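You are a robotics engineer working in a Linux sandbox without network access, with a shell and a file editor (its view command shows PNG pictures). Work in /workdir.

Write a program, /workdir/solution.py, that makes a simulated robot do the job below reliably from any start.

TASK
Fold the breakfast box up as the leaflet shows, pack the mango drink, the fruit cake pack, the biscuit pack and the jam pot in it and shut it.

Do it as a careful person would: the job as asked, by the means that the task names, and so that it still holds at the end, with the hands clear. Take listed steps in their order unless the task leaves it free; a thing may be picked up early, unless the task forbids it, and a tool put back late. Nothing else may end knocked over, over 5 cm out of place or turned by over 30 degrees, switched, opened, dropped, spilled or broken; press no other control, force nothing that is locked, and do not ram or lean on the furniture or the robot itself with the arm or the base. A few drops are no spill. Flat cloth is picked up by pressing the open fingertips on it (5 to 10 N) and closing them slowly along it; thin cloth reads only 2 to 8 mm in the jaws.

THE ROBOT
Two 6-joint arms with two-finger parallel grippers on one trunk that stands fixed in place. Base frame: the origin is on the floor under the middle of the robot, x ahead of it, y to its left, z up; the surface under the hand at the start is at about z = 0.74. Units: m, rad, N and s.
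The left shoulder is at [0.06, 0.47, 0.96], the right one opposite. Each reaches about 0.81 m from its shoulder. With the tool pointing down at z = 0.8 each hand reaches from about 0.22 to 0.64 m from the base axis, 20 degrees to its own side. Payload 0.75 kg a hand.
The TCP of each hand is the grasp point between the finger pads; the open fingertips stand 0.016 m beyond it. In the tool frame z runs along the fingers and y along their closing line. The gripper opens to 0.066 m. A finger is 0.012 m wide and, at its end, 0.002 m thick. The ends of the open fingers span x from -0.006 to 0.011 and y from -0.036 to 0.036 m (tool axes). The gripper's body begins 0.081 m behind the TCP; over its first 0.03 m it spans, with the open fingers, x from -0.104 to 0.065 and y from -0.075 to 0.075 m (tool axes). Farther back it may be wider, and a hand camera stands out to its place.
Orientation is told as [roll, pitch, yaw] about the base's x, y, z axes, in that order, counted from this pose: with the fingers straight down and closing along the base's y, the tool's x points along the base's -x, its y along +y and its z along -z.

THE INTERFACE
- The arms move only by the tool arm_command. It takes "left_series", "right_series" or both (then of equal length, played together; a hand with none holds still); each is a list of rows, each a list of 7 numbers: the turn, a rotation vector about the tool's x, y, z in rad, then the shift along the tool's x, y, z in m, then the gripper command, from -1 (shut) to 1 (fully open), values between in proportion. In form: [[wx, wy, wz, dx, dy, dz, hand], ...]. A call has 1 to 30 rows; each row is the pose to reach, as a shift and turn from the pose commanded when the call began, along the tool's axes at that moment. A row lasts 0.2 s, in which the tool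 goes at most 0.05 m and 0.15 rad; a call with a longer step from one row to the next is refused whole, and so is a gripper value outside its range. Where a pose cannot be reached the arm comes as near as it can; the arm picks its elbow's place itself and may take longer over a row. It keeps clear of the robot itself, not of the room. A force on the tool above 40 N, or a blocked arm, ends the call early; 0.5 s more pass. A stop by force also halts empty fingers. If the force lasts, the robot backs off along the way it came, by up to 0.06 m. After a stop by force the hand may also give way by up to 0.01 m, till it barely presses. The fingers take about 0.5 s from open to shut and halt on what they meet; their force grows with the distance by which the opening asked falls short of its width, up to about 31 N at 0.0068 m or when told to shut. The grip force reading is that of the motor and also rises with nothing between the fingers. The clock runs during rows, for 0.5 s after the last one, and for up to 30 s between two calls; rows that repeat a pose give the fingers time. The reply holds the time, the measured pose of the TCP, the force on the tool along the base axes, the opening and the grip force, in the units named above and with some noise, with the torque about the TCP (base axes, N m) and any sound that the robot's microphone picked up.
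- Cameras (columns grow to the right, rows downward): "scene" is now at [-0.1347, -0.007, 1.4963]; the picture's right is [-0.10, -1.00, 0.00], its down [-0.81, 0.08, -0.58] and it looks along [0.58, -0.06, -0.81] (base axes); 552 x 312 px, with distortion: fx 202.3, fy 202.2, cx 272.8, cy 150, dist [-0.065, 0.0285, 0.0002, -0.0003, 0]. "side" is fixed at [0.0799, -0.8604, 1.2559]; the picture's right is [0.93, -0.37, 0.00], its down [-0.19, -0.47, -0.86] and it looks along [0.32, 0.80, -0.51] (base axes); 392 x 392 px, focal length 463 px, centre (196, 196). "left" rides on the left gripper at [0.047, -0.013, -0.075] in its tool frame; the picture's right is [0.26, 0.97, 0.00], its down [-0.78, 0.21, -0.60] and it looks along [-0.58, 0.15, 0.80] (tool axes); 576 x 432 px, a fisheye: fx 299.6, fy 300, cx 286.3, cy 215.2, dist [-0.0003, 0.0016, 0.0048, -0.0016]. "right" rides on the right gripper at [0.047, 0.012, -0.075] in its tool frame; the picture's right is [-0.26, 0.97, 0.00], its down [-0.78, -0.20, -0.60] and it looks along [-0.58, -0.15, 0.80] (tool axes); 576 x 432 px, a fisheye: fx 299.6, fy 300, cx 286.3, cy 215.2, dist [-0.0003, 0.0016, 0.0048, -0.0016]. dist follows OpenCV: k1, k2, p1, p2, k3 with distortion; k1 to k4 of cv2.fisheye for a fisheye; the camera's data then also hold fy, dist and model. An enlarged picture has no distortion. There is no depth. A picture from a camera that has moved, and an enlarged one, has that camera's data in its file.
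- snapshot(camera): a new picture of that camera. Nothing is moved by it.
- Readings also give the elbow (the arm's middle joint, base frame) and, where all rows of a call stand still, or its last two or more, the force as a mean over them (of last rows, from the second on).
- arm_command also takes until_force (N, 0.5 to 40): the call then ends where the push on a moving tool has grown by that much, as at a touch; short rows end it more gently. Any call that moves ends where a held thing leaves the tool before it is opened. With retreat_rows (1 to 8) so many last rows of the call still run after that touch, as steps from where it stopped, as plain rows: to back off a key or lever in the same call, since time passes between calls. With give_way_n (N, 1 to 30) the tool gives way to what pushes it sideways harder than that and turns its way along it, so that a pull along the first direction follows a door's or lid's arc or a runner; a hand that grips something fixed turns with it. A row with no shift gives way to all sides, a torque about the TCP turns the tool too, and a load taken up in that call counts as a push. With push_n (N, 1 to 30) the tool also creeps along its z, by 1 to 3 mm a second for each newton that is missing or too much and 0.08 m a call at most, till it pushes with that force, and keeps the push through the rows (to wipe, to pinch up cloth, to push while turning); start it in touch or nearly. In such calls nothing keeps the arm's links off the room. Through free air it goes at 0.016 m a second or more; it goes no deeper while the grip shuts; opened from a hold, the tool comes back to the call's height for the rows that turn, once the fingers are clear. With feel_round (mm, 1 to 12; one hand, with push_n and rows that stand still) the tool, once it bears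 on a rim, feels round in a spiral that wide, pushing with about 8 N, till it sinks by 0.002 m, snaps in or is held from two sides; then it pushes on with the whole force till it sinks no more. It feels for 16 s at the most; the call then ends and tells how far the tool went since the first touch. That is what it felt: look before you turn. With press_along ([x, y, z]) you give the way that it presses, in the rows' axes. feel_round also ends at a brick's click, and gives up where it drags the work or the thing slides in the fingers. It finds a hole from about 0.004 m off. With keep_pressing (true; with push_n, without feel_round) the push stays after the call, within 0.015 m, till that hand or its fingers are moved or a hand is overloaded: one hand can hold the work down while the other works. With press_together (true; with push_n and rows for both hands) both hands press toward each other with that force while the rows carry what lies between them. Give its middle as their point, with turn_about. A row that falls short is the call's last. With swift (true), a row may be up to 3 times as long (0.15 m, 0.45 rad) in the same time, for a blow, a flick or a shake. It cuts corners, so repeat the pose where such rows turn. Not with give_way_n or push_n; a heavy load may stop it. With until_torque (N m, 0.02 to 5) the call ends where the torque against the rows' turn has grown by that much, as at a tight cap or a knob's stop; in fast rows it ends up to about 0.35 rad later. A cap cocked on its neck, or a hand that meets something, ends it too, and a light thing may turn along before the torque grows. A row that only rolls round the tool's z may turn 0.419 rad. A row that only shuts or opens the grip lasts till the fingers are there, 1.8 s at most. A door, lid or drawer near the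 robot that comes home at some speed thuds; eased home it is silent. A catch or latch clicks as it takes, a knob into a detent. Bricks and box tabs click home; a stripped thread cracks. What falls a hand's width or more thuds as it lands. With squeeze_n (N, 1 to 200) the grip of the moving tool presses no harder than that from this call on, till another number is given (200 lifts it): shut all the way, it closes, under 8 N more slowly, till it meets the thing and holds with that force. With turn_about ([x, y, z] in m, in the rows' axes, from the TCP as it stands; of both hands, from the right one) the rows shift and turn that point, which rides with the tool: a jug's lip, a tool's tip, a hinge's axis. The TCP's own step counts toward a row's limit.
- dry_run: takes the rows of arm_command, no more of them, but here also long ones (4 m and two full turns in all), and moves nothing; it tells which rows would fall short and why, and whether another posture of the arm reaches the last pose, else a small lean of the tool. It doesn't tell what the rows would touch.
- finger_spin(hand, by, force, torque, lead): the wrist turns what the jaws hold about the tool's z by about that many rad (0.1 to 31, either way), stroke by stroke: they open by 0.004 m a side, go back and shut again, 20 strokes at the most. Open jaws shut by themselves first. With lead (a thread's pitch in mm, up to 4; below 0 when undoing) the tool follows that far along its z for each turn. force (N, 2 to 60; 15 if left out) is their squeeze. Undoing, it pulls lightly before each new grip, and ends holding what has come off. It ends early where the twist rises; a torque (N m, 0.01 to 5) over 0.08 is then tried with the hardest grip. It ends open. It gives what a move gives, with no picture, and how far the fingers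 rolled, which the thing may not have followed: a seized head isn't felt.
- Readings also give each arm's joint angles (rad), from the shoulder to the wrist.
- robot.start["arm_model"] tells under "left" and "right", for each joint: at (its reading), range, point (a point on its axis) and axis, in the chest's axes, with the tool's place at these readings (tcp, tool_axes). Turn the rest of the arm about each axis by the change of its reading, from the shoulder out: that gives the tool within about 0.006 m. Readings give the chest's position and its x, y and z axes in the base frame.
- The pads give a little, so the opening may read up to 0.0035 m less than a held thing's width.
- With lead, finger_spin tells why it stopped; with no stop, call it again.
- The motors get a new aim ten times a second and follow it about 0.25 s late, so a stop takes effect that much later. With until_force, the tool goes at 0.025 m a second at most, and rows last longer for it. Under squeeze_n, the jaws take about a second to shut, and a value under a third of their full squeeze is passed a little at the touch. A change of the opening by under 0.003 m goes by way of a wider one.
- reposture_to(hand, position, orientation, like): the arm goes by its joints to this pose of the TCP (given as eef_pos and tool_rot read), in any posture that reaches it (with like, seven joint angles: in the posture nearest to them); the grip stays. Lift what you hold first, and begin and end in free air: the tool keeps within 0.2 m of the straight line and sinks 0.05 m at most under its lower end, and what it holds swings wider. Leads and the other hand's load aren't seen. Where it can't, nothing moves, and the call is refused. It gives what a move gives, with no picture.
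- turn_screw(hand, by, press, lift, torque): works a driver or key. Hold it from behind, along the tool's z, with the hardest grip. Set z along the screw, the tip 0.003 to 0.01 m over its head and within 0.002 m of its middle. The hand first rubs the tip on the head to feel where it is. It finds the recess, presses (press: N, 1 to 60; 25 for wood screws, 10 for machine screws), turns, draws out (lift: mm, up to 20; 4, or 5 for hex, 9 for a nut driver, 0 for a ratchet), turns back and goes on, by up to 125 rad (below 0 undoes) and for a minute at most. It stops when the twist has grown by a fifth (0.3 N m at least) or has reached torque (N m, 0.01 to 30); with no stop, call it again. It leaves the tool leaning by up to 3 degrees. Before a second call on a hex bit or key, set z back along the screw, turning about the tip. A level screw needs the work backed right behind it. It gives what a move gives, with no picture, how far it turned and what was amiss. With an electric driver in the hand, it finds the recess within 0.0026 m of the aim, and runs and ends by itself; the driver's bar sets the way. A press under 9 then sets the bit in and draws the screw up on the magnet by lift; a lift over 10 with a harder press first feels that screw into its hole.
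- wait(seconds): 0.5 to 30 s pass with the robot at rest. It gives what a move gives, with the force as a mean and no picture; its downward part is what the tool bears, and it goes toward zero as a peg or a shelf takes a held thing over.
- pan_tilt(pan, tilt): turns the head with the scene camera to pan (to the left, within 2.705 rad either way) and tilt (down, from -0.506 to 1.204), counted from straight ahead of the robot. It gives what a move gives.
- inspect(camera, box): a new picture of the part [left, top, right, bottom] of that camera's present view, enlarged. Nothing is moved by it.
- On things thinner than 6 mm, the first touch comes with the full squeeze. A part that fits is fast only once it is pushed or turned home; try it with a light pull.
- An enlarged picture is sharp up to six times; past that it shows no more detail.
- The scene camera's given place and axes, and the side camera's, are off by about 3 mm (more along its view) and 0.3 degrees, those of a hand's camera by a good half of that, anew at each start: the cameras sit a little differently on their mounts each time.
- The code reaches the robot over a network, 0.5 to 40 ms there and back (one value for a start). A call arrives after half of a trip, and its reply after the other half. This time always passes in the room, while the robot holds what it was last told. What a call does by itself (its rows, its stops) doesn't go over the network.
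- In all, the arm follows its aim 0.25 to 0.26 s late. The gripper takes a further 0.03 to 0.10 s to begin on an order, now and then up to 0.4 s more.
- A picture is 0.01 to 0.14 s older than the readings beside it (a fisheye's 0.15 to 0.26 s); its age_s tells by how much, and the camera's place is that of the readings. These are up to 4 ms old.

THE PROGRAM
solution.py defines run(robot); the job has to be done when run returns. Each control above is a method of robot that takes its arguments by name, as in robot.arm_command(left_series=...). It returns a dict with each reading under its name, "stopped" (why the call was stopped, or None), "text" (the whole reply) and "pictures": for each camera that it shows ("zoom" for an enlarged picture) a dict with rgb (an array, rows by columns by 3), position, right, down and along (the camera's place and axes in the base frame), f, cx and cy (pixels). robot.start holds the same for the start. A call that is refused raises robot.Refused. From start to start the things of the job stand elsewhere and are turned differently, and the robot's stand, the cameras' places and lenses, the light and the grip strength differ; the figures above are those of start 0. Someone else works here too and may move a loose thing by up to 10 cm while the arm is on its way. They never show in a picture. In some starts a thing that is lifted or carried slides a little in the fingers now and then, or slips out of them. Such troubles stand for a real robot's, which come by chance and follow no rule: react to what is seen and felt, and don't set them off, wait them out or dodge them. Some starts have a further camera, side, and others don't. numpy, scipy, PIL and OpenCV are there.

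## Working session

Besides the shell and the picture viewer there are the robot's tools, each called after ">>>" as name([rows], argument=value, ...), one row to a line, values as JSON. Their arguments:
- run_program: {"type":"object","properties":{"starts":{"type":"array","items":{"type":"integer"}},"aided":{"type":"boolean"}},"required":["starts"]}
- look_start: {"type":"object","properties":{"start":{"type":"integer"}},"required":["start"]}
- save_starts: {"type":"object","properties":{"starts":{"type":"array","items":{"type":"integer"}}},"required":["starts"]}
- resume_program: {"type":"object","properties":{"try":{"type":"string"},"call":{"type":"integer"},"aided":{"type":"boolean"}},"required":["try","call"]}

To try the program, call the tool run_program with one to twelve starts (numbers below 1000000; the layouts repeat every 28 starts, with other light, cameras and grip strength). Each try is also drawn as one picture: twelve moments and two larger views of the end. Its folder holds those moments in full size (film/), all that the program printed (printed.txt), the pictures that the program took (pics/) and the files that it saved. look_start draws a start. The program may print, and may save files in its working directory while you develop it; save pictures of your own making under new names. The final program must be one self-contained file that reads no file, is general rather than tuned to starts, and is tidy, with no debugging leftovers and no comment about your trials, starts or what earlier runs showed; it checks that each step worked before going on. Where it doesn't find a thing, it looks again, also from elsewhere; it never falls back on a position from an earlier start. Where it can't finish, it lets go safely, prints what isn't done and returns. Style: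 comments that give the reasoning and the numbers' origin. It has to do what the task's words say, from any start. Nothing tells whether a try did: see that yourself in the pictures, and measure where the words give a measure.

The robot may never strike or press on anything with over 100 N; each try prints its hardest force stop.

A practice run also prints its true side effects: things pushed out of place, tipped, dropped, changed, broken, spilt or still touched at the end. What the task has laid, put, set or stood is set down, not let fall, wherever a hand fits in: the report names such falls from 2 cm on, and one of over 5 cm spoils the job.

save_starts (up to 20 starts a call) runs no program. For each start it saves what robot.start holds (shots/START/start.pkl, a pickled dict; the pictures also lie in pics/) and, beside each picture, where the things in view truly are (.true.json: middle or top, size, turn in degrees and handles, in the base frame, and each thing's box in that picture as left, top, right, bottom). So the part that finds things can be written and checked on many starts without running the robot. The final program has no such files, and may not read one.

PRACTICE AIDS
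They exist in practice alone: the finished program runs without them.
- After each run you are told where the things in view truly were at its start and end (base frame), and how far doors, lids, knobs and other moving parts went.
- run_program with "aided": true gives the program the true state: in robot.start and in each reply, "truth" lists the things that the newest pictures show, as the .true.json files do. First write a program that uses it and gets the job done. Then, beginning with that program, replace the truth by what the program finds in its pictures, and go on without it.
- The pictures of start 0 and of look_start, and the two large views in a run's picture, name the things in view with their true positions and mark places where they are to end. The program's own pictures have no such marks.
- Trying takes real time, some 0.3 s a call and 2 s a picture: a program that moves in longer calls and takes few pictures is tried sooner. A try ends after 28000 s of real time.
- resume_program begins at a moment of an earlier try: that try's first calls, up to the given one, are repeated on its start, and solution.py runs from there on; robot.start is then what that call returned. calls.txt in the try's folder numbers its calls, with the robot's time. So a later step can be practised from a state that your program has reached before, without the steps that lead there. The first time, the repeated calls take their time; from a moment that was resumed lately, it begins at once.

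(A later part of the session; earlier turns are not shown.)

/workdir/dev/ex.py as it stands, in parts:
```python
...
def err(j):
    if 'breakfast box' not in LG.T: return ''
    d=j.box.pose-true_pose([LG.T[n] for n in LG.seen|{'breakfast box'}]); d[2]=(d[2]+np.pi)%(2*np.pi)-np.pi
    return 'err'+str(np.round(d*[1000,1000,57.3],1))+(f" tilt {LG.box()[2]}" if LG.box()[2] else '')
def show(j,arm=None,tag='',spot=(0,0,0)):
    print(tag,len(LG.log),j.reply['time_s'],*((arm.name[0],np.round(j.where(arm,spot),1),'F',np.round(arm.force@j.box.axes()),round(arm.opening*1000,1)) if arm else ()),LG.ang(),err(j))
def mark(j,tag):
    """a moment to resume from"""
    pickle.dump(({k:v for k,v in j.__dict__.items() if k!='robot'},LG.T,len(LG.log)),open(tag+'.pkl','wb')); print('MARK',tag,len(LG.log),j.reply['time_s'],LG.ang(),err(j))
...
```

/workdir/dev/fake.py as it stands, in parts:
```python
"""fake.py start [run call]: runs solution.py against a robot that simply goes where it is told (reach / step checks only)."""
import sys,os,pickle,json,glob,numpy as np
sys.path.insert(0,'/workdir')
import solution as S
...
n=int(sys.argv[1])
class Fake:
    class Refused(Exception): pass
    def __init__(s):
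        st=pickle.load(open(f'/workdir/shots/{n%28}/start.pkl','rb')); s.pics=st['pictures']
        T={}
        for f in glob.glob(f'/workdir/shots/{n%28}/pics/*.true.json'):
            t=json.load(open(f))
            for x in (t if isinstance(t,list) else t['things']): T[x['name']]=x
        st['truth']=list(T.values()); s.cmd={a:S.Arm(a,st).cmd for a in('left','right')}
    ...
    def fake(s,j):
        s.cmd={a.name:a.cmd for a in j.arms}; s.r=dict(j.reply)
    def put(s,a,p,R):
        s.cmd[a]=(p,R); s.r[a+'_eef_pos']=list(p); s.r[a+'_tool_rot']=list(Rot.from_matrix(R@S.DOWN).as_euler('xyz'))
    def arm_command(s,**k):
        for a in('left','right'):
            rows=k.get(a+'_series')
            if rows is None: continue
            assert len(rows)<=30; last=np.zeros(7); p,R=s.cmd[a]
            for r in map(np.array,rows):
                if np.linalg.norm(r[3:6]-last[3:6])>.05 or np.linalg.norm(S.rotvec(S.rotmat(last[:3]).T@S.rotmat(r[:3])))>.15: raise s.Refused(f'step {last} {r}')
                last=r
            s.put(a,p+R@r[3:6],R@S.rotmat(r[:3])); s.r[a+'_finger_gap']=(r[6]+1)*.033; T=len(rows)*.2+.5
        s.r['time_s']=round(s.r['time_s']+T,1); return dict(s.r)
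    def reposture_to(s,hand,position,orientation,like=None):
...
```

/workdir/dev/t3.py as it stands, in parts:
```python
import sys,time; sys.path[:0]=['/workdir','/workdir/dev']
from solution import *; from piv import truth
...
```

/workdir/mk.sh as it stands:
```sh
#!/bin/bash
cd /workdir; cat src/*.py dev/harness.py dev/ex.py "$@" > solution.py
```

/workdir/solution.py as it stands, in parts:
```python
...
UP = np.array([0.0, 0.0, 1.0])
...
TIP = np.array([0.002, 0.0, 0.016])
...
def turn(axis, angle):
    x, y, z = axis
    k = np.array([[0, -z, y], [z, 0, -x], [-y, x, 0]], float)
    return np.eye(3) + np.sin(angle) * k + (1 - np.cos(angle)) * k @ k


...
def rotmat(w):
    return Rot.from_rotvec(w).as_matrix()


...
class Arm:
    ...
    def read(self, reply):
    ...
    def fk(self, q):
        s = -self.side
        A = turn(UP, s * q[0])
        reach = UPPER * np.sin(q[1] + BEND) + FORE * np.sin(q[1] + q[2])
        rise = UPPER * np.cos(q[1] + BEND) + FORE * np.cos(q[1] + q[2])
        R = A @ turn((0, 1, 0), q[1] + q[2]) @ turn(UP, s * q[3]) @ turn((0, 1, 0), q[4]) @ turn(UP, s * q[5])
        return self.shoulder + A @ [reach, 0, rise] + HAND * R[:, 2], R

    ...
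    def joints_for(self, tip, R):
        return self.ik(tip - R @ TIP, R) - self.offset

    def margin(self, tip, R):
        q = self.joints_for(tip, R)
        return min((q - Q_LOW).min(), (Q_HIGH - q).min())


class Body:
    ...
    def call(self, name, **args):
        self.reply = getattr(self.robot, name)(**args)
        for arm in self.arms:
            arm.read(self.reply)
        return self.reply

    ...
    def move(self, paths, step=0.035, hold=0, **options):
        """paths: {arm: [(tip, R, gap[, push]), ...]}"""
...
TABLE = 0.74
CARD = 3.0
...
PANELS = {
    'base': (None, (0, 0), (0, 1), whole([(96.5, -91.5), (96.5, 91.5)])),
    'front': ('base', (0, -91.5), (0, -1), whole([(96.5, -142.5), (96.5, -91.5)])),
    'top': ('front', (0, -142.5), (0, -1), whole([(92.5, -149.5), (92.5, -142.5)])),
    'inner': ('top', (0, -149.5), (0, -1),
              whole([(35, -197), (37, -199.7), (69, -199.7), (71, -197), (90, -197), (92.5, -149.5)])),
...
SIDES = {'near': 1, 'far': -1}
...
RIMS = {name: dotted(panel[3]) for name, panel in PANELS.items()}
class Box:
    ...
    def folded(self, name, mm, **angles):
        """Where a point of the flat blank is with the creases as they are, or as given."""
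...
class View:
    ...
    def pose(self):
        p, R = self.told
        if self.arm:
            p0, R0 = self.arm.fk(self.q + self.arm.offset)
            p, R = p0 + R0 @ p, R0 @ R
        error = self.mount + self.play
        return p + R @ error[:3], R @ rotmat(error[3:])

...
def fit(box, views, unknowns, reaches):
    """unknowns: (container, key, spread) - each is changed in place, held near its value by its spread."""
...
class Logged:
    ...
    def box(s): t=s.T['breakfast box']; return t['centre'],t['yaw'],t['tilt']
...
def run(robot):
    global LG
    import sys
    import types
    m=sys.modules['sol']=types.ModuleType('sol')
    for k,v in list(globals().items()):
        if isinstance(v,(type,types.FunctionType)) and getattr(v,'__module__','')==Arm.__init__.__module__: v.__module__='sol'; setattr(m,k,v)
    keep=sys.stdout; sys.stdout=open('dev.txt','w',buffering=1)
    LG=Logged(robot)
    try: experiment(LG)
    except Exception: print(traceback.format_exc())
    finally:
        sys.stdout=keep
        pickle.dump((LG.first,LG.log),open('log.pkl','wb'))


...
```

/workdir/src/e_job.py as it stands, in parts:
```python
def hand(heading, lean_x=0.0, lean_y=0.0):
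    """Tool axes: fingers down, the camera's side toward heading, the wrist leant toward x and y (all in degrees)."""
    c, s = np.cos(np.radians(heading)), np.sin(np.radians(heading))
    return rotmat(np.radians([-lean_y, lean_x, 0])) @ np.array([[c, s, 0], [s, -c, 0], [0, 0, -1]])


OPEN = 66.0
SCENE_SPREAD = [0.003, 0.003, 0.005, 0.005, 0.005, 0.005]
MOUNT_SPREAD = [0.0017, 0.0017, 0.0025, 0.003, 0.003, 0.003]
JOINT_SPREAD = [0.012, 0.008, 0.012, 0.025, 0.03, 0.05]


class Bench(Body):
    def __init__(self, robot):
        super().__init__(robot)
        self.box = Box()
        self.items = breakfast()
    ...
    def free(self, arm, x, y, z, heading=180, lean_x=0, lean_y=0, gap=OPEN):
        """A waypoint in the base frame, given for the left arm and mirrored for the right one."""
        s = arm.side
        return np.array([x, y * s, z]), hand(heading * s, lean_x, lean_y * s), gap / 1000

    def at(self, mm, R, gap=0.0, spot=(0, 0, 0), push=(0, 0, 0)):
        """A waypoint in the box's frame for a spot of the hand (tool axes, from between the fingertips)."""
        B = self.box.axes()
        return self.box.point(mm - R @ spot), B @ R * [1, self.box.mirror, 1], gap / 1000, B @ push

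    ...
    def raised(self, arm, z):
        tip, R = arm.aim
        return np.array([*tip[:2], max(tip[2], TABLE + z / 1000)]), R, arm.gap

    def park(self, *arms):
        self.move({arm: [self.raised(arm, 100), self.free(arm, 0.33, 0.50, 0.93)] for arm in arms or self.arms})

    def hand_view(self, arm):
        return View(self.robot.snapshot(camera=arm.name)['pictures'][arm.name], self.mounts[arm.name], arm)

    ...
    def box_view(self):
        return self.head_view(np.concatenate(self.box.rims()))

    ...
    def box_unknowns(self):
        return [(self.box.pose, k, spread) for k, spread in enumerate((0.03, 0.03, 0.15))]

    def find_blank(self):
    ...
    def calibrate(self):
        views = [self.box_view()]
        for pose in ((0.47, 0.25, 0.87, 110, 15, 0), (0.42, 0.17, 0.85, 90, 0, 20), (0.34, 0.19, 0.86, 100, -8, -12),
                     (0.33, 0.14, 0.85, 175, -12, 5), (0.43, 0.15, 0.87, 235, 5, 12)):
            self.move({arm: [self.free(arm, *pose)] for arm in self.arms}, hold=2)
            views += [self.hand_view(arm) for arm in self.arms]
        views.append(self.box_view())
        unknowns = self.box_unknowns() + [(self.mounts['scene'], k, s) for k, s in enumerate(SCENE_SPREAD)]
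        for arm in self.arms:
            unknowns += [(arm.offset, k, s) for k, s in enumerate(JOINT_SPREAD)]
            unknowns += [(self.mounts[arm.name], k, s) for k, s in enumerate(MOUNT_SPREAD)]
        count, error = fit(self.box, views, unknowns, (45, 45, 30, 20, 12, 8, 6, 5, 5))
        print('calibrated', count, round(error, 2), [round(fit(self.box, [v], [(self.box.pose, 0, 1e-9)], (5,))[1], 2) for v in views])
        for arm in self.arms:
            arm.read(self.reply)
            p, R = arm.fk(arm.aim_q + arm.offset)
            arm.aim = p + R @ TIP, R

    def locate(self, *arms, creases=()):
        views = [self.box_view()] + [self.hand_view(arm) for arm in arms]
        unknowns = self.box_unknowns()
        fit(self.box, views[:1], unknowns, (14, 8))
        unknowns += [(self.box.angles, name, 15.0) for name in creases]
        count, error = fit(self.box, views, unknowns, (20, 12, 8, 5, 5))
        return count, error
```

```bash
cd /workdir && python3 - <<'E'
s=open('src/e_job.py').read()
s=s.replace("""JOINT_SPREAD = [0.012, 0.008, 0.012, 0.025, 0.03, 0.05]
""","""JOINT_SPREAD = [0.012, 0.008, 0.012, 0.025, 0.03, 0.05]
PLAY_SPREAD = [0.0006, 0.0006, 0.0006, 0.002, 0.002, 0.002]


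def loose(values, spreads):
    return [(values, k, spread) for k, spread in enumerate(spreads)]
""")
a=s.index("        unknowns = self.box_unknowns() + [(self.mounts['scene']"); b=s.index("        for arm in self.arms:\n            arm.read(self.reply)\n            p, R = arm.fk(arm.aim_q")
s=s[:a]+"""        unknowns = self.box_unknowns() + loose(self.mounts['scene'], SCENE_SPREAD)
        for arm in self.arms:
            unknowns += loose(arm.offset, JOINT_SPREAD) + loose(self.mounts[arm.name], MOUNT_SPREAD)
        for view in views[1:-1]:
            unknowns += loose(view.play, PLAY_SPREAD)
        count, error = fit(self.box, views, unknowns, (45, 45, 30, 20, 12, 8, 6, 5, 5))
        print('calibrated', count, round(error, 2))
"""+s[b:]
s=s.replace("return [(self.box.pose, k, spread) for k, spread in enumerate((0.03, 0.03, 0.15))]","return loose(self.box.pose, (0.03, 0.03, 0.15))")
a=s.index("    def park(self"); b=s.index("    def hand_view")
s=s[:a]+'''    def travel(self, goals, height=90):
        """Up, across and down to each hand's first waypoint, then on through its others."""
        paths = {}
        for arm, path in goals.items():
            start, (tip, R, gap) = self.raised(arm, height), path[0][:3]
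            end = np.array([*tip[:2], max(tip[2], TABLE + height / 1000)])
            q0, q1 = arm.joints_for(*start[:2]), arm.joints_for(end, R)
            across = [(start[0] + (end - start[0]) * u, arm.fk(q0 + (q1 - q0) * u + arm.offset)[1], gap)
                      for u in (0.25, 0.5, 0.75, 1)]
            paths[arm] = [start] + across + path
        self.move(paths)

    def parked(self, arm):
        return [self.free(arm, 0.36, 0.45, 0.93)]

    def park(self, *arms):
        self.travel({arm: self.parked(arm) for arm in arms or self.arms})

'''+s[b:]
a=s.index("    def locate(self")
s=s[:a]+'''    def locate(self, *arms, creases=()):
        views = [self.box_view()] + [self.hand_view(arm) for arm in arms]
        unknowns = self.box_unknowns()
        fit(self.box, views[:1], unknowns, (20, 12, 8))
        unknowns += [(self.box.angles, name, 15.0) for name in creases]
        if arms:
            unknowns += loose(views[0].play, [0.002] * 2 + [0.001] * 3 + [0.01])
        return fit(self.box, views, unknowns, (20, 12, 8, 5, 5))
'''
open('src/e_job.py','w').write(s)
E
cat > src/f_fold.py <<'E'


HEEL = (5, 0, 0)
X, Y = np.eye(3)[:2]


def spin(axis, degrees):
    return turn(axis, np.radians(degrees))


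class Folder(Bench):
    def way(self, arm):
        """Toward this arm's shoulder along the box's y."""
        return 1 if arm is self.rear else -1

    def pressing(self, arm, x, y, z=CARD, force=0, heading=70, lean=22):
        heading *= self.way(arm)
        R = hand(heading) @ spin(Y, -lean)
        return self.at((x, y, z), R, OPEN, HEEL, -UP * force)

    def hold(self, arm, x, y, force=22, **style):
        self.travel({arm: [self.pressing(arm, x, y, z, f, **style) for z, f in ((12, 0), (CARD, 0), (CARD, force))]})

    def slide(self, x, y):
        goal = np.array([x, y * self.box.mirror, np.pi if self.box.mirror > 0 else 0.0])
        start = self.box.pose.copy()
        change = goal - start
        change[2] = (change[2] + np.pi) % (2 * np.pi) - np.pi
        options = []
        for arm, y in ((self.fore, -60), (self.fore, 20), (self.rear, 50), (self.rear, 180)):
            for heading in (30, 70):
                path = []
                for u in np.linspace(1, 0, 6):
                    self.box.pose[:] = start + change * u
                    path.insert(0, self.pressing(arm, -20, y, force=14, heading=heading, lean=0))
                options.append((min(arm.margin(*point[:2]) for point in path), arm, y, heading, path))
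        _, arm, y, heading, path = max(options, key=lambda option: option[0])
        self.park(self.other(arm))
        self.hold(arm, -20, y, 14, heading=heading, lean=0)
        self.move({arm: path}, step=0.012)
        self.move({arm: [self.raised(arm, 90)]})
        self.box.pose[:] = goal
        self.locate(arm)

    def other(self, arm):
        return self.fore if arm is self.rear else self.rear

    def lift_edge(self, arm, name, crease, edge, along, heading, push):
        """Returns the tool axes and the spot of the finger with which the panel then stands upright."""
        _, hinge, way, _ = PANELS[crease]
        edge, inward = np.array([*edge, 0.0]), -np.array([*way, 0.0])
        radius = np.dot(edge[:2] - hinge, way)
        upright = hand(heading)
        corner, face = upright.T @ (5 * along - 33 * inward), upright.T @ (-33 * inward)

        def axes(lean, pitch, yaw):
            return (spin(np.cross(along, inward), yaw) @ spin(np.cross(inward, UP), lean)
                    @ spin(np.cross(along, UP), pitch) @ upright)

        def walk(depth, z, lean=7, pitch=-3, yaw=12, force=push):
            return self.at(edge + depth * inward + z * UP, axes(lean, pitch, yaw), OPEN, corner, inward * force)

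        self.travel({arm: [walk(-7.5, 60, force=0)] * 3})
        self.locate(arm)
        self.move({arm: [walk(-7.5, z, force=0) for z in (30, 8, 3, -1)]})
        self.say(arm, 'down', corner)
        self.move({arm: [walk(2.5, 0, force=0), walk(2.5, 0), walk(2.5, 1)]}, step=0.005)
        self.say(arm, 'in', corner)
        self.move({arm: [walk(2.5, 4, pitch=8), walk(2.5, 7, pitch=20)]})
        self.say(arm, 'pitch', corner)
        self.move({arm: [walk(2.5, 7, 7, 20, -6), walk(2.5, 7, 22, 20, -6)]})
        self.say(arm, 'lean', corner)
        self.move({arm: [walk(2.5 + radius * (1 - np.cos(a)), radius * np.sin(a), 22, 20, -6)
                         for a in np.radians([15, 22, 30, 37, 44])]}, step=0.003)
        self.say(arm, 'arc', corner)
        path = []
        for angle, over, lean, pitch in ((45, 4, 22, 15), (55, 8, 20, 10), (70, 10, 15, 0), (90, 10, 0, 0)):
            R = axes(lean, pitch, 0)
            path.append(self.at(self.box.folded(name, edge, **{crease: angle}) + R[:, 2] * over, R, OPEN, face))
        self.move({arm: path}, step=0.01)
        self.say(arm, 'up', face)
        return upright, face

    def fold_side(self, side):
        s, name, arm = SIDES[side], side + ' side', self.fore
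        y = -50 if s > 0 else -65
        self.park(arm)
        self.hold(self.rear, -30 if s < 0 else 0, 55)
        R, face = self.lift_edge(arm, name, name, (146.5 * s, y), -s * Y, -90, 7)

        def behind(angle, radius=40, force=0):
            normal = self.box.folded(name, (0, 0, 1), **{name: angle}) - self.box.folded(name, (0, 0, 0), **{name: angle})
            return self.at(self.box.folded(name, ((96.5 + radius) * s, y, 0), **{name: angle}), R, OPEN, face, normal * force)

        self.move({arm: [behind(110, force=4), behind(130, force=5)]}, step=0.015)
        self.call('wait', seconds=6)
        self.say(arm, 'over', face)
        self.move({arm: [behind(95), behind(62), behind(62, 70)]}, step=0.02)
        self.box.angles[name] = 76

    def fold_ear(self, arm, side):
        s, w = SIDES[side], self.way(arm)
        name = side + (' back ear' if arm is self.rear else ' front ear')

        def behind(angle, force=0, up=0):
            spot = np.array([(96.5 + 30) * s, (88 + 36) * w, 0])
            point = self.box.folded(name, spot, **{name: angle})
            normal = self.box.folded(name, spot + UP, **{name: angle}) - point
            R = hand(70 * w, 10 if s < 0 else -5, 20 * w if w > 0 else -5)
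            return self.at(point - 6 * normal + up * UP, R, push=normal * force)

        self.travel({arm: [behind(-25, up=40), behind(-25)]})
        self.move({arm: [behind(a, 2) for a in range(0, 151, 15)]}, step=0.012)
        self.call('wait', seconds=5)
        self.say(arm, name)
        self.move({arm: [behind(a) for a in (120, 90, 65)] + [behind(65, up=50)]}, step=0.02)
        self.box.angles[name] = 85
E
cat >> dev/ex.py <<'E'
def say(s,arm=None,tag='',spot=(0,0,0)): show(s,arm,tag,spot)
Bench.say=say
E
cat > dev/e10.py <<'E'
def experiment(robot):
    j=Folder(robot); j.find_blank(); j.calibrate(); mark(j,'cal')
    for side,x in (('far',.385),('near',.44)):
        j.slide(x,.07); print('slid',j.box.pose,err(j)); mark(j,'s'+side)
        j.fold_side(side); mark(j,side)
        j.fold_ear(j.fore,side); show(j)
        j.move({j.rear:[j.raised(j.rear,90)]})
        j.hold(j.fore,0,-60); j.fold_ear(j.rear,side); mark(j,'e'+side)
E
python3 - <<'E'
s=open('/workdir/dev/fake.py').read()
s=s.replace("""            s.put(a,p+R@r[3:6],R@S.rotmat(r[:3])); s.r[a+'_finger_gap']=(r[6]+1)*.033; T=len(rows)*.2+.5
""","""            P[a]=[(p+R@r[3:6],R@S.rotmat(r[:3]),(r[6]+1)*.033) for r in map(np.array,rows)]
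            s.put(a,p+R@r[3:6],R@S.rotmat(r[:3])); s.r[a+'_finger_gap']=(r[6]+1)*.033; T=len(rows)*.2+.5
        check(P)
""").replace("""    def arm_command(s,**k):
""","""    def arm_command(s,**k):
        P={a:[(*s.cmd[a],s.r[a+'_finger_gap'])] for a in s.cmd}
""").replace("class Fake:","from clear import check,report\nclass Fake:")
s+="report(float(os.environ.get('CL',12)))\n"
s=s.replace("sys.path.insert(0,'/workdir')","sys.path[:0]=['/workdir','/workdir/dev']")
open('/workdir/dev/fake.py','w').write(s)
E
cat > dev/clear.py <<'E'
"""clearances (mm) of the hands in a dry run, by calling line"""
import sys,numpy as np,itertools,solution as S
def boxes(a,gap):
    c=-13 if a=='left' else 13; g=gap*500
    B={'rail':(-35,35,-75,75,-111,-81),'bracket':(-104,-30,-25,25,-125,-75),'cam':(29,65,c-20,c+20,-95,-60),'wrist':(-30,30,-40,40,-220,-111)}
    for k,(z0,z1,w,t) in enumerate(((0,16,6,4),(-25,0,11,11),(-50,-25,16,19),(-81,-50,20,28))):
        B[f'f{k}+']=(2-w,2+w,g,g+t,z0,z1); B[f'f{k}-']=(2-w,2+w,-g-t,-g,z0,z1)
    return list(B),np.array(list(B.values()),float).reshape(-1,3,2)/1000
U=np.array([u for u in itertools.product(np.linspace(0,1,5),repeat=3) if sum(x in(0,1) for x in u)>=2])
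worst={}; arms={}
def note(kind,d,what):
    f=sys._getframe(); L=[]
    while f:
        if f.f_code.co_filename.endswith('solution.py') and f.f_code.co_name not in('g','call','move','run'): L.append(f"{f.f_code.co_name}:{f.f_lineno}" if f.f_code.co_name!='experiment' else '')
        f=f.f_back
    k=('<'.join(L[:3]),kind)
    if d<worst.get(k,(1e9,))[0]: worst[k]=(d,what)
def check(P):
    for i in range(max(map(len,P.values()))):
        H={}
        for a,L in P.items():
            p,R,g=L[min(i,len(L)-1)]; N,B=boxes(a,g); pts=(B[:,None,:,0]+U*(B[:,None,:,1]-B[:,None,:,0]))@R.T+p; H[a]=N,B,p,R,pts
            if len(L)>1:
                d=np.maximum(pts[...,0]-.185,pts[...,2]-.833).min(1); note('plate',d.min()*1000-12,a[0]+N[d.argmin()])
                d=np.maximum(.61+.15*(pts[...,2]-.74)-pts[...,0],pts[...,2]-1.0).min(1); note('leaflet',d.min()*1000,a[0]+N[d.argmin()])
                d=pts[:4,:,2].min(1)-.74; note('table',d.min()*1000,a[0]+N[d.argmin()])
        for a,b in (('left','right'),('right','left')):
            N,B,p,R,_=H[a]; q=((H[b][4]-p)@R)[:,:,None]; e=np.maximum(B[:,:,0]-q,q-B[:,:,1]); d=(np.linalg.norm(np.maximum(e,0),axis=-1)+np.minimum(e.max(-1),0)).min(1)
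            j,k=np.unravel_index(d.argmin(),d.shape); note('hands',d.min()*1000,f'{b[0]}{H[b][0][j]}/{a[0]}{N[k]}')
def report(lim):
    for (w,kind),(d,what) in worst.items():
        if d<lim: print('   ',w,kind,round(d),what)
E
./mk.sh dev/e10.py; for s in 2 7 0 20; do python3 dev/fake.py $s; done
```

```text
2 | sim time | 134.0 | lines | 30
    lift_edge:677<fold_side:699< hands 10 lbracket/rbracket
    lift_edge:679<fold_side:699< hands 10 lrail/rrail
    lift_edge:681<fold_side:699< hands -16 lrail/rbracket
    lift_edge:683<fold_side:699< hands 10 lrail/rbracket
    fold_side:705< hands -5 lbracket/rbracket
    fold_side:708< hands -3 lbracket/rbracket
    fold_ear:723< hands 2 lbracket/rbracket
     hands 8 lbracket/rbracket
    travel:546<hold:632< hands -13 lbracket/rbracket
7 | sim time | 138.3 | lines | 30
    lift_edge:677<fold_side:699< hands 10 rbracket/lbracket
    lift_edge:679<fold_side:699< hands 10 rrail/lrail
    lift_edge:681<fold_side:699< hands -16 rrail/lbracket
    lift_edge:683<fold_side:699< hands 10 rrail/lbracket
    fold_side:705< hands -5 rbracket/lbracket
    fold_side:708< hands -3 rbracket/lbracket
    fold_ear:723< hands 2 rbracket/lbracket
     hands 8 rbracket/lbracket
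    travel:546<hold:632< hands -13 rbracket/lbracket
0 | sim time | 132.6 | lines | 30
    lift_edge:677<fold_side:699< hands 10 rbracket/lbracket
    lift_edge:679<fold_side:699< hands 10 rrail/lrail
    lift_edge:681<fold_side:699< hands -16 rrail/lbracket
    lift_edge:683<fold_side:699< hands 10 rrail/lbracket
    fold_side:705< hands -5 rbracket/lbracket
    fold_side:708< hands -3 rbracket/lbracket
    fold_ear:723< hands 2 rbracket/lbracket
     hands 8 rbracket/lbracket
    travel:546<hold:632< hands -13 rbracket/lbracket
20 | sim time | 134.6 | lines | 30
    lift_edge:677<fold_side:699< hands 10 rbracket/lbracket
    lift_edge:679<fold_side:699< hands 10 rrail/lrail
    lift_edge:681<fold_side:699< hands -16 rrail/lbracket
    lift_edge:683<fold_side:699< hands 10 rrail/lbracket
    fold_side:705< hands -5 rbracket/lbracket
    fold_side:708< hands -3 rbracket/lbracket
    fold_ear:723< hands 2 rbracket/lbracket
     hands 8 rbracket/lbracket
    travel:546<hold:632< hands -13 rbracket/lbracket
```

```bash
cd /workdir && cat > dev/dry.py <<'E'
"""pose design: j = job with box at a given place; rec(fn) -> poses; gap(posesA,posesB); env(poses)"""
import sys,pickle,numpy as np,itertools
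sys.path[:0]=['/workdir','/workdir/dev']
import solution as S, clear
from solution import *
class R0: start=pickle.load(open('/workdir/shots/0/start.pkl','rb'))
Top=[c for c in vars(S).values() if isinstance(c,type) and issubclass(c,S.Bench)][-1]
class Dry(Top):
    def move(s,paths,step=0,hold=0,**o):
        for a,path in paths.items():
            for w in path: s.rec[a].append(w[:3]); a.aim=w[:2]; a.gap=w[2]
    def travel(s,g,height=0): s.move(g)
    def park(s,*a): pass
    def call(s,*a,**k): pass
    def locate(s,*a,**k): return 999,.1
    def say(s,*a): pass
j=Dry(R0); F,K=j.fore,j.rear
def place(x,y=.07): j.box.pose[:]=x,y,np.pi
def rec(fn,*a,**k): j.rec={F:[],K:[]}; fn(*a,**k); return j.rec
def cloud(a,w):
    tip,R,g=w[:3]; p=tip-R@TIP; N,B=clear.boxes(a.name,g); return N,B,p,R,(B[:,None,:,0]+clear.U*(B[:,None,:,1]-B[:,None,:,0]))@R.T+p
def dist(A,Bc):
    N,B,p,R,_=A; q=((Bc[4]-p)@R)[:,:,None]; e=np.maximum(B[:,:,0]-q,q-B[:,:,1]); return (np.linalg.norm(np.maximum(e,0),axis=-1)+np.minimum(e.max(-1),0)).min()*1000
def apart(a,WA,b,WB):
    CA=[cloud(a,w) for w in WA]; CB=[cloud(b,w) for w in WB]
    return round(min(min(dist(x,y),dist(y,x)) for x in CA for y in CB))
def margin(a,W): return round(min(a.margin(*w[:2]) for w in W),2)
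def env(a,W):
    P=np.array([cloud(a,w)[4] for w in W])
    return dict(m=margin(a,W),plate=round(np.maximum(P[...,0]-.185,P[...,2]-.833).min()*1000-12),leaf=round(np.maximum(.61+.15*(P[...,2]-.74)-P[...,0],P[...,2]-1.0).min()*1000),table=round(P[:,:4,:,2].min()*1000-740))
def card(a,W,names=None,parts=slice(None)):
    """least distance of the hand from the rims of these panels as the model has them"""
    pts=np.concatenate([j.box.point(j.box.folded(n,np.c_[RIMS[n][0],np.full(len(RIMS[n][0]),1.5)])) for n in names])
    out=[]
    for w in W: N,B,p,R,_=cloud(a,w); out.append(dist((N,B[parts],p,R,0),(0,0,0,0,pts[None])))
    return round(min(out)-1.5)
def qs(a,W): Q=np.array([a.joints_for(*w[:2]) for w in W]); return np.round(Q.min(0),2),np.round(Q.max(0),2)
E
cat > dev/d1.py <<'E'
from dry import *
for side,x in (('far',.385),('near',.44)):
    place(x); W=rec(j.fold_side,side)[F]; print(side,env(F,W),*qs(F,W)); W=W[3::2]+W[-4:-3]
    out=[]
    for hx,hy in ((-30,35),(0,35),(-60,35)):
      for h in (0,30,60,90,120,150,180,-90,-60,-30):
        for l in (-25,0,25,35):
            H=[j.pressing(K,hx,hy,heading=h,lean=l)]; e=env(K,H)
            if e['m']>.03 and e['table']>15: out.append((apart(F,W,K,H),hx,hy,h,l,e['m'],e['table']))
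    print(*sorted(out)[::-1][:8],sep='\n')
E
cd dev && time python3 d1.py
```

```text
far {'m': np.float64(0.02), 'plate': 152, 'leaf': 12, 'table': 58} [ 0.47  0.71  0.72 -0.    0.95 -1.45] [ 0.75  1.1   1.41  0.52  1.54 -0.82]
(0, 0, 35, 180, -25, np.float64(0.11), 39)
(-4, 0, 35, -90, -25, np.float64(0.23), 39)
(-4, -30, 35, 180, -25, np.float64(0.06), 39)
(-4, -30, 35, -90, -25, np.float64(0.16), 39)
(-5, 0, 35, -60, -25, np.float64(0.08), 39)
(-11, 0, 35, 120, 25, np.float64(0.07), 47)
(-11, 0, 35, 90, 35, np.float64(0.25), 32)
(-11, 0, 35, 90, 25, np.float64(0.21), 47)
near {'m': np.float64(0.32), 'plate': 14, 'leaf': 153, 'table': 54} [ 0.8   0.45  1.41 -0.54  0.62 -0.77] [ 1.14  0.8   1.81 -0.    1.23  0.01]
(9, -30, 35, 90, 35, np.float64(0.05), 32)
(4, 0, 35, -90, -25, np.float64(0.1), 39)
(-7, -30, 35, 60, 35, np.float64(0.16), 32)
(-7, -60, 35, 60, 35, np.float64(0.09), 32)
(-11, 0, 35, 90, 35, np.float64(0.13), 32)
(-11, 0, 35, 90, 25, np.float64(0.07), 47)
(-12, -30, 35, 60, 25, np.float64(0.07), 47)
(-14, 0, 35, 60, 25, np.float64(0.15), 47)
real	0m1.212s
user	0m1.165s
sys	0m0.107s
```

```bash
cd /workdir && cat > dev/d1.py <<'E'
from dry import *
for side,x in (('far',.385),('near',.44)):
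  place(x); s=SIDES[side]; name=side+' side'
  for head in (-90,90):
   for al in (1,-1):
    y=-60
    W=rec(j.lift_edge,F,name,name,(146.5*s,y),al*Y,head,7)[F]; e=env(F,W)
    print(side,head,al,{k:float(v) for k,v in e.items()},*qs(F,W))
    if e['m']<-.1: continue
    R=hand(head,0,-10); face=R.T@(33*s*X)
    W=W[3::2]+[j.at(j.box.folded(name,(136*s,y,0),**{name:130}),R,OPEN,face)]
    out=[]
    for hx,hy in ((-30,40),(0,40)):
      for h in (0,30,60,90,120,150,180,-90,-60,-30):
        for l in (-25,0,25,32):
            H=[j.pressing(K,hx,hy,heading=h,lean=l)]; e=env(K,H)
            if e['m']>.03 and e['table']>15: out.append((apart(F,W,K,H),hx,hy,h,l,float(e['m'])))
    print('   ',*sorted(out)[::-1][:5])
E
cd dev && python3 d1.py
```

```text
far -90 1 {'m': 0.0, 'plate': 178.0, 'leaf': 12.0, 'table': 58.0} [ 0.47  0.77  0.69 -0.    0.95 -1.43] [ 0.72  1.12  1.27  0.52  1.56 -0.85]
    (14, 0, 40, -90, -25, 0.24) (13, -30, 40, -90, -25, 0.18) (7, 0, 40, 180, -25, 0.13) (7, -30, 40, 180, -25, 0.08) (-5, 0, 40, -60, -25, 0.09)
far -90 -1 {'m': -0.3, 'plate': 178.0, 'leaf': 13.0, 'table': 54.0} [ 0.62  0.77  0.2  -0.22  1.1  -1.07] [ 0.75  1.4   1.27  0.15  2.1  -0.68]
far 90 1 {'m': 0.01, 'plate': 178.0, 'leaf': 13.0, 'table': 54.0} [ 0.47  0.76  0.71 -0.    0.95  1.7 ] [0.71 1.11 1.29 0.52 1.55 2.28]
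    (37, 0, 40, -90, -25, 0.24) (37, -30, 40, -90, -25, 0.18) (26, 0, 40, 120, 32, 0.09) (26, 0, 40, -60, -25, 0.09) (18, 0, 40, 120, 25, 0.09)
far 90 -1 {'m': -0.3, 'plate': 178.0, 'leaf': 12.0, 'table': 52.0} [ 0.62  0.76  0.2  -0.22  1.09  2.07] [0.74 1.4  1.29 0.15 2.1  2.46]
near -90 1 {'m': -0.23, 'plate': 13.0, 'leaf': 181.0, 'table': 52.0} [ 0.81  0.36  1.58 -1.5   0.02 -1.41] [0.98 0.61 2.2  0.58 0.95 0.66]
near -90 -1 {'m': 0.35, 'plate': 14.0, 'leaf': 181.0, 'table': 54.0} [ 0.83  0.43  1.46 -0.55  0.6  -0.78] [ 1.13  0.77  1.85 -0.    1.2   0.02]
    (19, -30, 40, 90, 32, 0.05) (9, 0, 40, -90, -25, 0.11) (8, -30, 40, 60, 32, 0.15) (3, -30, 40, 60, 25, 0.09) (-8, -30, 40, 30, 32, 0.13)
near 90 1 {'m': -0.23, 'plate': 14.0, 'leaf': 181.0, 'table': 54.0} [ 0.8   0.36  1.6  -2.04  0.02 -1.94] [0.97 0.6  2.21 0.6  0.94 3.1 ]
near 90 -1 {'m': -0.24, 'plate': 13.0, 'leaf': 181.0, 'table': 58.0} [ 0.82  0.42  1.48 -0.55  0.6  -3.14] [ 1.13  0.76  1.86 -0.    1.19  3.13]
```

```bash
cd /workdir && cat > dev/d1.py <<'E'
from dry import *
for side,x,Yb,head,al in (('far',.385,.09,90,1),('near',.44,.05,-90,-1),('near',.44,.0,-90,-1)):
    place(x,Yb); s=SIDES[side]; name=side+' side'; y=-60
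    W=rec(j.lift_edge,F,name,name,(146.5*s,y),al*Y,head,7)[F]
    R=hand(head,0,-12); face=R.T@(33*s*X)
    W=W[3:]+[j.at(j.box.folded(name,(136*s,y,0),**{name:a}),R,OPEN,face) for a in (60,90,130)]; e=env(F,W)
    print(side,head,al,{k:float(v) for k,v in e.items()})
    out=[]
    for hx,hy in ((-15,40),):
      for h in (60,75,90,105,120,-120,-105,-90,-75,-60):
        for l in (-32,-25,25,32):
            H=[j.pressing(K,hx,hy,heading=h,lean=l)]; e=env(K,H)
            if e['m']>.03 and e['table']>15: out.append((apart(F,W[::2]+W[-1:],K,H),hx,hy,h,l,float(e['m']),e['table']))
    print('   ',*sorted(out)[::-1][:5]); _,hx,hy,h,l,*_=max(out); print([apart(F,[w],K,[j.pressing(K,hx,hy,heading=h,lean=l)]) for w in W])
E
cd dev && python3 d1.py
```

```text
far 90 1 {'m': 0.07, 'plate': 152.0, 'leaf': 13.0, 'table': 54.0}
    (53, -15, 40, -105, -32, 0.19, 21) (50, -15, 40, -90, -32, 0.19, 21) (43, -15, 40, -75, -32, 0.11, 21) (43, -15, 40, -105, -25, 0.2, 39) (41, -15, 40, -90, -25, 0.16, 39)
[77, 77, 78, 78, 70, 70, 70, 83, 99, 96, 104, 103, 101, 100, 98, 96, 96, 88, 62, 43, 66, 62, 53]
near -90 -1 {'m': 0.3, 'plate': 14.0, 'leaf': 152.0, 'table': 54.0}
    (37, -15, 40, -75, -32, 0.06, 21) (29, -15, 40, -75, -25, 0.04, 39) (24, -15, 40, -90, -32, 0.16, 21) (22, -15, 40, -90, -25, 0.13, 39) (13, -15, 40, -105, -32, 0.22, 21)
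[93, 86, 85, 84, 76, 76, 76, 71, 53, 31, 51, 48, 45, 41, 37, 33, 55, 55, 64, 48, 77, 62, 40]
near -90 -1 {'m': 0.15, 'plate': 14.0, 'leaf': 152.0, 'table': 54.0}
    (42, -15, 40, -60, -32, 0.06, 21) (37, -15, 40, -75, -32, 0.17, 21) (29, -15, 40, -60, -25, 0.08, 39) (29, -15, 40, -75, -25, 0.17, 39) (24, -15, 40, -90, -32, 0.25, 21)
[94, 86, 85, 84, 76, 76, 76, 70, 68, 49, 69, 66, 64, 60, 57, 53, 75, 75, 82, 53, 79, 65, 42]
```

```bash
cd /workdir && python3 - <<'E'
s=open('src/f_fold.py').read()
s=s.replace("heading=70, lean=22):","heading=-85, lean=-27):")
s=s.replace("def fold_ear(self, arm, side):","def fold_ear(self, arm, side, R=None):").replace("""            R = hand(70 * w, 10 if s < 0 else -5, 20 * w if w > 0 else -5)
            return self.at(point - 6 * normal + up * UP, R, push=normal * force)""","""            return self.at(point - 7 * normal + up * UP, R, spot=(0, 0, -12), push=normal * force)""").replace("(96.5 + 30) * s","(96.5 + 42) * s")
open('src/f_fold.py','w').write(s)
E
./mk.sh dev/e10.py; cat > dev/d1.py <<'E'
from dry import *
for side,x,Yb in (('far',.385,.09),('near',.44,.04)):
    place(x,Yb); j.box.angles[side+' side']=76
    for a,H in ((F,j.pressing(K,-15,40)),(K,j.pressing(F,-15,-60,heading=60,lean=10))):
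        out=[]; w=j.way(a); b=j.other(a)
        for h in (0,30,60,90,120,-90):
          for lx in (-10,0,10):
            for ly in (0,10,20):
                W=rec(j.fold_ear,a,side,hand(h*w,lx,ly*w))[a]; e=env(a,W)
                if e['m']>.05: out.append((apart(a,W[2:14:3]+[W[12]],b,[H]),h,lx,ly,float(e['m'])))
        print(side,w,margin(b,[H]),*sorted(out)[::-1][:3],'|',*[o for o in out if o[1]==30 and o[2]==0])
E
cd dev && python3 d1.py
```

```text
far -1 0.15 (70, 30, -10, 20, 0.26) (69, 60, -10, 20, 0.27) (68, -90, -10, 20, 0.27) | (26, 30, 0, 0, 0.29) (44, 30, 0, 10, 0.34) (62, 30, 0, 20, 0.37)
far 1 0.38 (7, 60, 10, 20, 0.12) (5, -90, 10, 20, 0.13) (-3, 30, 10, 20, 0.12) |
near -1 0.14 (83, 0, 0, 20, 0.2) (82, 0, 10, 10, 0.16) (81, 120, 0, 20, 0.2) | (25, 30, 0, 0, 0.47) (42, 30, 0, 10, 0.34) (61, 30, 0, 20, 0.2)
near 1 0.3 (42, 0, 10, 20, 0.07) (41, 120, 10, 20, 0.07) (39, 90, 10, 20, 0.07) | (10, 30, 0, 0, 0.27) (19, 30, 0, 10, 0.36) (28, 30, 0, 20, 0.27)
```

```bash
cd /workdir && python3 - <<'E'
s=open('src/f_fold.py').read()
s=s.replace("def fold_ear(self, arm, side, R=None):","def fold_ear(self, arm, side):").replace("""' front ear')

""","""' front ear')
        R = hand(30 * w, 5 if s < 0 else 0, 17 * w)

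""")
a=s.index("        y = -50 if s > 0"); b=s.index("        def behind(angle, radius=40")
s=s[:a]+"""        y = -60
        self.park(arm)
        self.hold(self.rear, -15, 40, 24)
        R, face = self.lift_edge(arm, name, name, (146.5 * s, y), -s * Y, -90 * s, 7)
        R = spin(X, 12) @ R

"""+s[b:]
s=s.replace("self.move({arm: [behind(110, force=4), behind(130, force=5)]}","self.move({arm: [behind(95, force=3), behind(110, force=4), behind(130, force=5)]}")
open('src/f_fold.py','w').write(s)
E
sed -i "s/for side,x in (('far',.385),('near',.44))/for side,x,y in (('far',.385,.085),('near',.44,.04))/; s/j.slide(x,.07)/j.slide(x,y)/; s/j.hold(j.fore,0,-60)/j.park(j.rear); j.hold(j.fore,-15,-60,12)/" dev/e10.py; ./mk.sh dev/e10.py; for s in 2 7 20; do python3 dev/fake.py $s; done
```

```text
2 | sim time | 165.4 | lines | 30
    travel:546<hold:632<fold_side:698 table 0 lbracket
    lift_edge:681<fold_side:699< hands 8 lrail/rbracket
7 | sim time | 164.2 | lines | 30
    travel:546<hold:632<fold_side:698 table 0 rbracket
    lift_edge:681<fold_side:699< hands 8 rrail/lbracket
20 | sim time | 165.8 | lines | 30
    travel:546<hold:632<fold_side:698 table 0 rbracket
    lift_edge:681<fold_side:699< hands 8 rrail/lbracket
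```

>>> run_program(starts=[7,20,6], aided=true)

```text
start 7: the program ran to its end; ended at 44 s after 29 calls; force stops 0; side effects: none; picture: runs/022_start7/film.png
truly, at the start (base frame, m): breakfast box middle [0.462, 0.07, 0.741], turned -175.0 degrees; mango drink middle [0.319, 0.318, 0.756], turned 78.0 degrees; breakfast box inside top [0.462, 0.068, 0.743], turned -175.0 degrees; fruit cake pack middle [0.329, 0.442, 0.756], turned -48.0 degrees; biscuit pack middle [0.327, -0.371, 0.753], turned -134.0 degrees; jam pot middle [0.445, -0.479, 0.757], turned 174.0 degrees; breakfast box inner wall middle [0.446, 0.244, 0.741], turned to -0.0 degrees (shut 90.0, open 0.0); breakfast box wall top middle [0.448, 0.215, 0.741], turned to -0.0 degrees (shut 90.0, open 0.0); breakfast box front wall middle [0.451, 0.187, 0.741], turned to -0.0 degrees (shut 90.0, open 0.0); breakfast box right lid wing middle [0.373, -0.172, 0.741], turned to 0.0 degrees (shut 90.0, open 0.0); breakfast box right back ear middle [0.352, -0.058, 0.741], turned to 0.0 degrees (shut 90.0, open 0.0); breakfast box right front ear middle [0.329, 0.175, 0.741], turned to -0.0 degrees (shut 90.0, open 0.0); breakfast box left front ear middle [0.572, 0.198, 0.741], turned to -0.0 degrees (shut 90.0, open 0.0); breakfast box lid middle [0.484, -0.158, 0.741], turned to 0.0 degrees (shut 90.0, open 0.0); breakfast box back wall middle [0.473, -0.047, 0.741], turned to -0.0 degrees (shut 90.0, open 0.0); breakfast box right side middle [0.341, 0.058, 0.741], turned to 0.0 degrees (shut 90.0, open 0.0)
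truly, at the end (base frame, m): breakfast box middle [0.406, 0.084, 0.741], turned -171.0 degrees; mango drink middle [0.316, 0.322, 0.756], turned 74.0 degrees; breakfast box inside top [0.406, 0.082, 0.743], turned -171.0 degrees; fruit cake pack middle [0.329, 0.442, 0.756], turned -48.0 degrees; biscuit pack middle [0.327, -0.371, 0.753], turned -134.0 degrees; jam pot middle [0.445, -0.479, 0.757], turned 174.0 degrees; breakfast box inner wall middle [0.378, 0.256, 0.742], turned to 0.0 degrees (shut 90.0, open 0.0); breakfast box wall top middle [0.383, 0.228, 0.742], turned to 0.1 degrees (shut 90.0, open 0.0); breakfast box lid flap middle [0.459, -0.249, 0.742], turned to 0.0 degrees (shut 90.0, open 0.0); breakfast box front wall middle [0.387, 0.2, 0.742], turned to 0.2 degrees (shut 90.0, open 0.0); breakfast box left front ear middle [0.508, 0.219, 0.742], turned to 0.0 degrees (shut 90.0, open 0.0); breakfast box right front ear middle [0.267, 0.181, 0.742], turned to 0.0 degrees (shut 90.0, open 0.0); breakfast box right lid wing middle [0.332, -0.163, 0.742], turned to 0.1 degrees (shut 90.0, open 0.0); breakfast box lid middle [0.442, -0.142, 0.741], turned to 0.0 degrees (shut 90.0, open 0.0); breakfast box left lid wing middle [0.553, -0.128, 0.742], turned to 0.0 degrees (shut 90.0, open 0.0); breakfast box left side middle [0.526, 0.103, 0.742], turned to 0.2 degrees (shut 90.0, open 0.0)
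truly, parts that move: breakfast box inner wall turns from 90 (shut) to 0 (open) degrees: -0 at the start, -0 to -0 on the way, 0 at the end; breakfast box wall top turns from 90 (shut) to 0 (open) degrees: -0 at the start, -0 to 0.1 on the way, 0.1 at the end; breakfast box front wall turns from 90 (shut) to 0 (open) degrees: -0 at the start, -0 to 0.2 on the way, 0.2 at the end; breakfast box right lid wing turns from 90 (shut) to 0 (open) degrees: 0 at the start, 0 to 0.1 on the way, 0.1 at the end; breakfast box right back ear turns from 90 (shut) to 0 (open) degrees: 0 at the start, 0 to 0.1 on the way, 0.1 at the end; breakfast box right front ear turns from 90 (shut) to 0 (open) degrees: -0 at the start, -0 to -0 on the way, 0 at the end; breakfast box left front ear turns from 90 (shut) to 0 (open) degrees: -0 at the start, -0 to -0 on the way, 0 at the end; breakfast box lid turns from 90 (shut) to 0 (open) degrees: 0 at the start, 0 to 0 on the way, 0 at the end

start 20: the program ran to its end; ended at 55 s after 34 calls; force stops 0; side effects: hk box is still touched; picture: runs/022_start20/film.png
truly, at the start (base frame, m): breakfast box middle [0.436, 0.033, 0.741], turned -175.0 degrees; mango drink middle [0.348, 0.32, 0.756], turned -20.0 degrees; breakfast box inside top [0.437, 0.031, 0.743], turned -175.0 degrees; fruit cake pack middle [0.458, 0.301, 0.756], turned 39.0 degrees; biscuit pack middle [0.368, -0.412, 0.753], turned -47.0 degrees; jam pot middle [0.588, -0.349, 0.757], turned -81.0 degrees; breakfast box right front ear middle [0.305, 0.14, 0.741], turned to -0.0 degrees (shut 90.0, open 0.0); breakfast box front wall middle [0.427, 0.15, 0.741], turned to -0.0 degrees (shut 90.0, open 0.0); breakfast box wall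 top middle [0.424, 0.179, 0.741], turned to -0.0 degrees (shut 90.0, open 0.0); breakfast box right side middle [0.315, 0.023, 0.741], turned to 0.0 degrees (shut 90.0, open 0.0); breakfast box inner wall middle [0.422, 0.207, 0.741], turned to -0.0 degrees (shut 90.0, open 0.0); breakfast box right back ear middle [0.325, -0.093, 0.741], turned to 0.0 degrees (shut 90.0, open 0.0); breakfast box right lid wing middle [0.344, -0.208, 0.741], turned to 0.0 degrees (shut 90.0, open 0.0); breakfast box back wall middle [0.446, -0.084, 0.741], turned to -0.0 degrees (shut 90.0, open 0.0); breakfast box lid middle [0.455, -0.195, 0.741], turned to 0.0 degrees (shut 90.0, open 0.0); breakfast box left front ear middle [0.548, 0.16, 0.741], turned to -0.0 degrees (shut 90.0, open 0.0)
truly, at the end (base frame, m): breakfast box middle [0.396, 0.077, 0.741], turned 179.0 degrees; mango drink middle [0.348, 0.32, 0.756], turned -20.0 degrees; breakfast box inside top [0.396, 0.075, 0.743], turned 179.0 degrees; fruit cake pack middle [0.456, 0.315, 0.756], turned 26.0 degrees; biscuit pack middle [0.368, -0.412, 0.753], turned -47.0 degrees; jam pot middle [0.588, -0.349, 0.757], turned -81.0 degrees; breakfast box back wall middle [0.394, -0.041, 0.741], turned to 0.1 degrees (shut 90.0, open 0.0); breakfast box left front ear middle [0.52, 0.192, 0.742], turned to 0.0 degrees (shut 90.0, open 0.0); breakfast box left side middle [0.518, 0.075, 0.742], turned to 0.1 degrees (shut 90.0, open 0.0); breakfast box left back ear middle [0.516, -0.042, 0.742], turned to 0.1 degrees (shut 90.0, open 0.0); breakfast box right side middle [0.274, 0.079, 0.741], turned to 0.1 degrees (shut 90.0, open 0.0); breakfast box front wall middle [0.398, 0.194, 0.742], turned to 0.1 degrees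 (shut 90.0, open 0.0); breakfast box right back ear middle [0.272, -0.038, 0.741], turned to 0.1 degrees (shut 90.0, open 0.0); breakfast box wall top middle [0.399, 0.223, 0.742], turned to 0.0 degrees (shut 90.0, open 0.0); breakfast box lid middle [0.393, -0.153, 0.742], turned to -0.1 degrees (shut 90.0, open 0.0); breakfast box inner wall middle [0.399, 0.251, 0.742], turned to 0.0 degrees (shut 90.0, open 0.0)
truly, parts that move: breakfast box right front ear turns from 90 (shut) to 0 (open) degrees: -0 at the start, -0 to -0 on the way, -0 at the end; breakfast box front wall turns from 90 (shut) to 0 (open) degrees: -0 at the start, -0 to 0.1 on the way, 0.1 at the end; breakfast box wall top turns from 90 (shut) to 0 (open) degrees: -0 at the start, -0 to -0 on the way, 0 at the end; breakfast box right side turns from 90 (shut) to 0 (open) degrees: 0 at the start, 0 to 0.1 on the way, 0.1 at the end; breakfast box inner wall turns from 90 (shut) to 0 (open) degrees: -0 at the start, -0 to -0 on the way, 0 at the end; breakfast box right back ear turns from 90 (shut) to 0 (open) degrees: 0 at the start, 0 to 0.1 on the way, 0.1 at the end; breakfast box right lid wing turns from 90 (shut) to 0 (open) degrees: 0 at the start, 0 to 0.2 on the way, 0.2 at the end; breakfast box back wall turns from 90 (shut) to 0 (open) degrees: -0 at the start, -0.1 to 0.1 on the way, 0.1 at the end

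start 6: the program ran to its end; ended at 40 s after 29 calls; force stops 0; side effects: none; picture: runs/022_start6/film.png
truly, at the start (base frame, m): breakfast box middle [0.406, -0.122, 0.741], turned -11.0 degrees; mango drink middle [0.368, 0.458, 0.756], turned 133.0 degrees; breakfast box inside top [0.406, -0.121, 0.743], turned -11.0 degrees; fruit cake pack middle [0.505, 0.325, 0.756], turned -128.0 degrees; biscuit pack middle [0.3, -0.43, 0.753], turned -105.0 degrees; jam pot middle [0.389, -0.409, 0.757], turned -98.0 degrees; breakfast box left back ear middle [0.309, 0.016, 0.741], turned to 0.0 degrees (shut 90.0, open 0.0); breakfast box front wall middle [0.383, -0.237, 0.741], turned to -0.0 degrees (shut 90.0, open 0.0); breakfast box left lid wing middle [0.342, 0.128, 0.741], turned to 0.0 degrees (shut 90.0, open 0.0); breakfast box wall top middle [0.377, -0.266, 0.741], turned to -0.0 degrees (shut 90.0, open 0.0); breakfast box back wall middle [0.429, -0.008, 0.741], turned to -0.0 degrees (shut 90.0, open 0.0); breakfast box inner wall middle [0.371, -0.294, 0.741], turned to -0.0 degrees (shut 90.0, open 0.0); breakfast box lid middle [0.451, 0.102, 0.741], turned to 0.0 degrees (shut 90.0, open 0.0); breakfast box left front ear middle [0.263, -0.214, 0.741], turned to -0.0 degrees (shut 90.0, open 0.0); breakfast box left side middle [0.286, -0.098, 0.741], turned to 0.0 degrees (shut 90.0, open 0.0); breakfast box right front ear middle [0.502, -0.262, 0.741], turned to -0.0 degrees (shut 90.0, open 0.0)
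truly, at the end (base frame, m): breakfast box middle [0.396, -0.096, 0.742], turned -11.0 degrees; mango drink middle [0.368, 0.458, 0.756], turned 133.0 degrees; breakfast box inside top [0.396, -0.095, 0.743], turned -11.0 degrees; fruit cake pack middle [0.505, 0.325, 0.756], turned -128.0 degrees; biscuit pack middle [0.3, -0.43, 0.753], turned -105.0 degrees; jam pot middle [0.389, -0.409, 0.757], turned -98.0 degrees; breakfast box inner wall middle [0.363, -0.268, 0.742], turned to -0.0 degrees (shut 90.0, open 0.0); breakfast box wall top middle [0.368, -0.24, 0.742], turned to -0.0 degrees (shut 90.0, open 0.0); breakfast box front wall middle [0.374, -0.211, 0.742], turned to 0.1 degrees (shut 90.0, open 0.0); breakfast box lid flap middle [0.459, 0.234, 0.741], turned to -0.0 degrees (shut 90.0, open 0.0); breakfast box right front ear middle [0.493, -0.235, 0.742], turned to 0.0 degrees (shut 90.0, open 0.0); breakfast box left front ear middle [0.254, -0.189, 0.742], turned to 0.0 degrees (shut 90.0, open 0.0); breakfast box left lid wing middle [0.329, 0.153, 0.742], turned to 0.0 degrees (shut 90.0, open 0.0); breakfast box lid middle [0.439, 0.129, 0.741], turned to 0.0 degrees (shut 90.0, open 0.0); breakfast box right side middle [0.516, -0.119, 0.742], turned to 0.2 degrees (shut 90.0, open 0.0); breakfast box left side middle [0.276, -0.073, 0.742], turned to 0.2 degrees (shut 90.0, open 0.0)
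truly, parts that move: breakfast box left back ear turns from 90 (shut) to 0 (open) degrees: 0 at the start, 0 to 0.1 on the way, 0.1 at the end; breakfast box front wall turns from 90 (shut) to 0 (open) degrees: -0 at the start, -0 to 0.1 on the way, 0.1 at the end; breakfast box left lid wing turns from 90 (shut) to 0 (open) degrees: 0 at the start, 0 to 0 on the way, 0 at the end; breakfast box wall top turns from 90 (shut) to 0 (open) degrees: -0 at the start, -0 to -0 on the way, -0 at the end; breakfast box back wall turns from 90 (shut) to 0 (open) degrees: -0 at the start, -0 to -0 on the way, -0 at the end; breakfast box inner wall turns from 90 (shut) to 0 (open) degrees: -0 at the start, -0 to -0 on the way, -0 at the end; breakfast box lid turns from 90 (shut) to 0 (open) degrees: 0 at the start, 0 to 0 on the way, 0 at the end; breakfast box left front ear turns from 90 (shut) to 0 (open) degrees: -0 at the start, -0 to -0 on the way, 0 at the end
```

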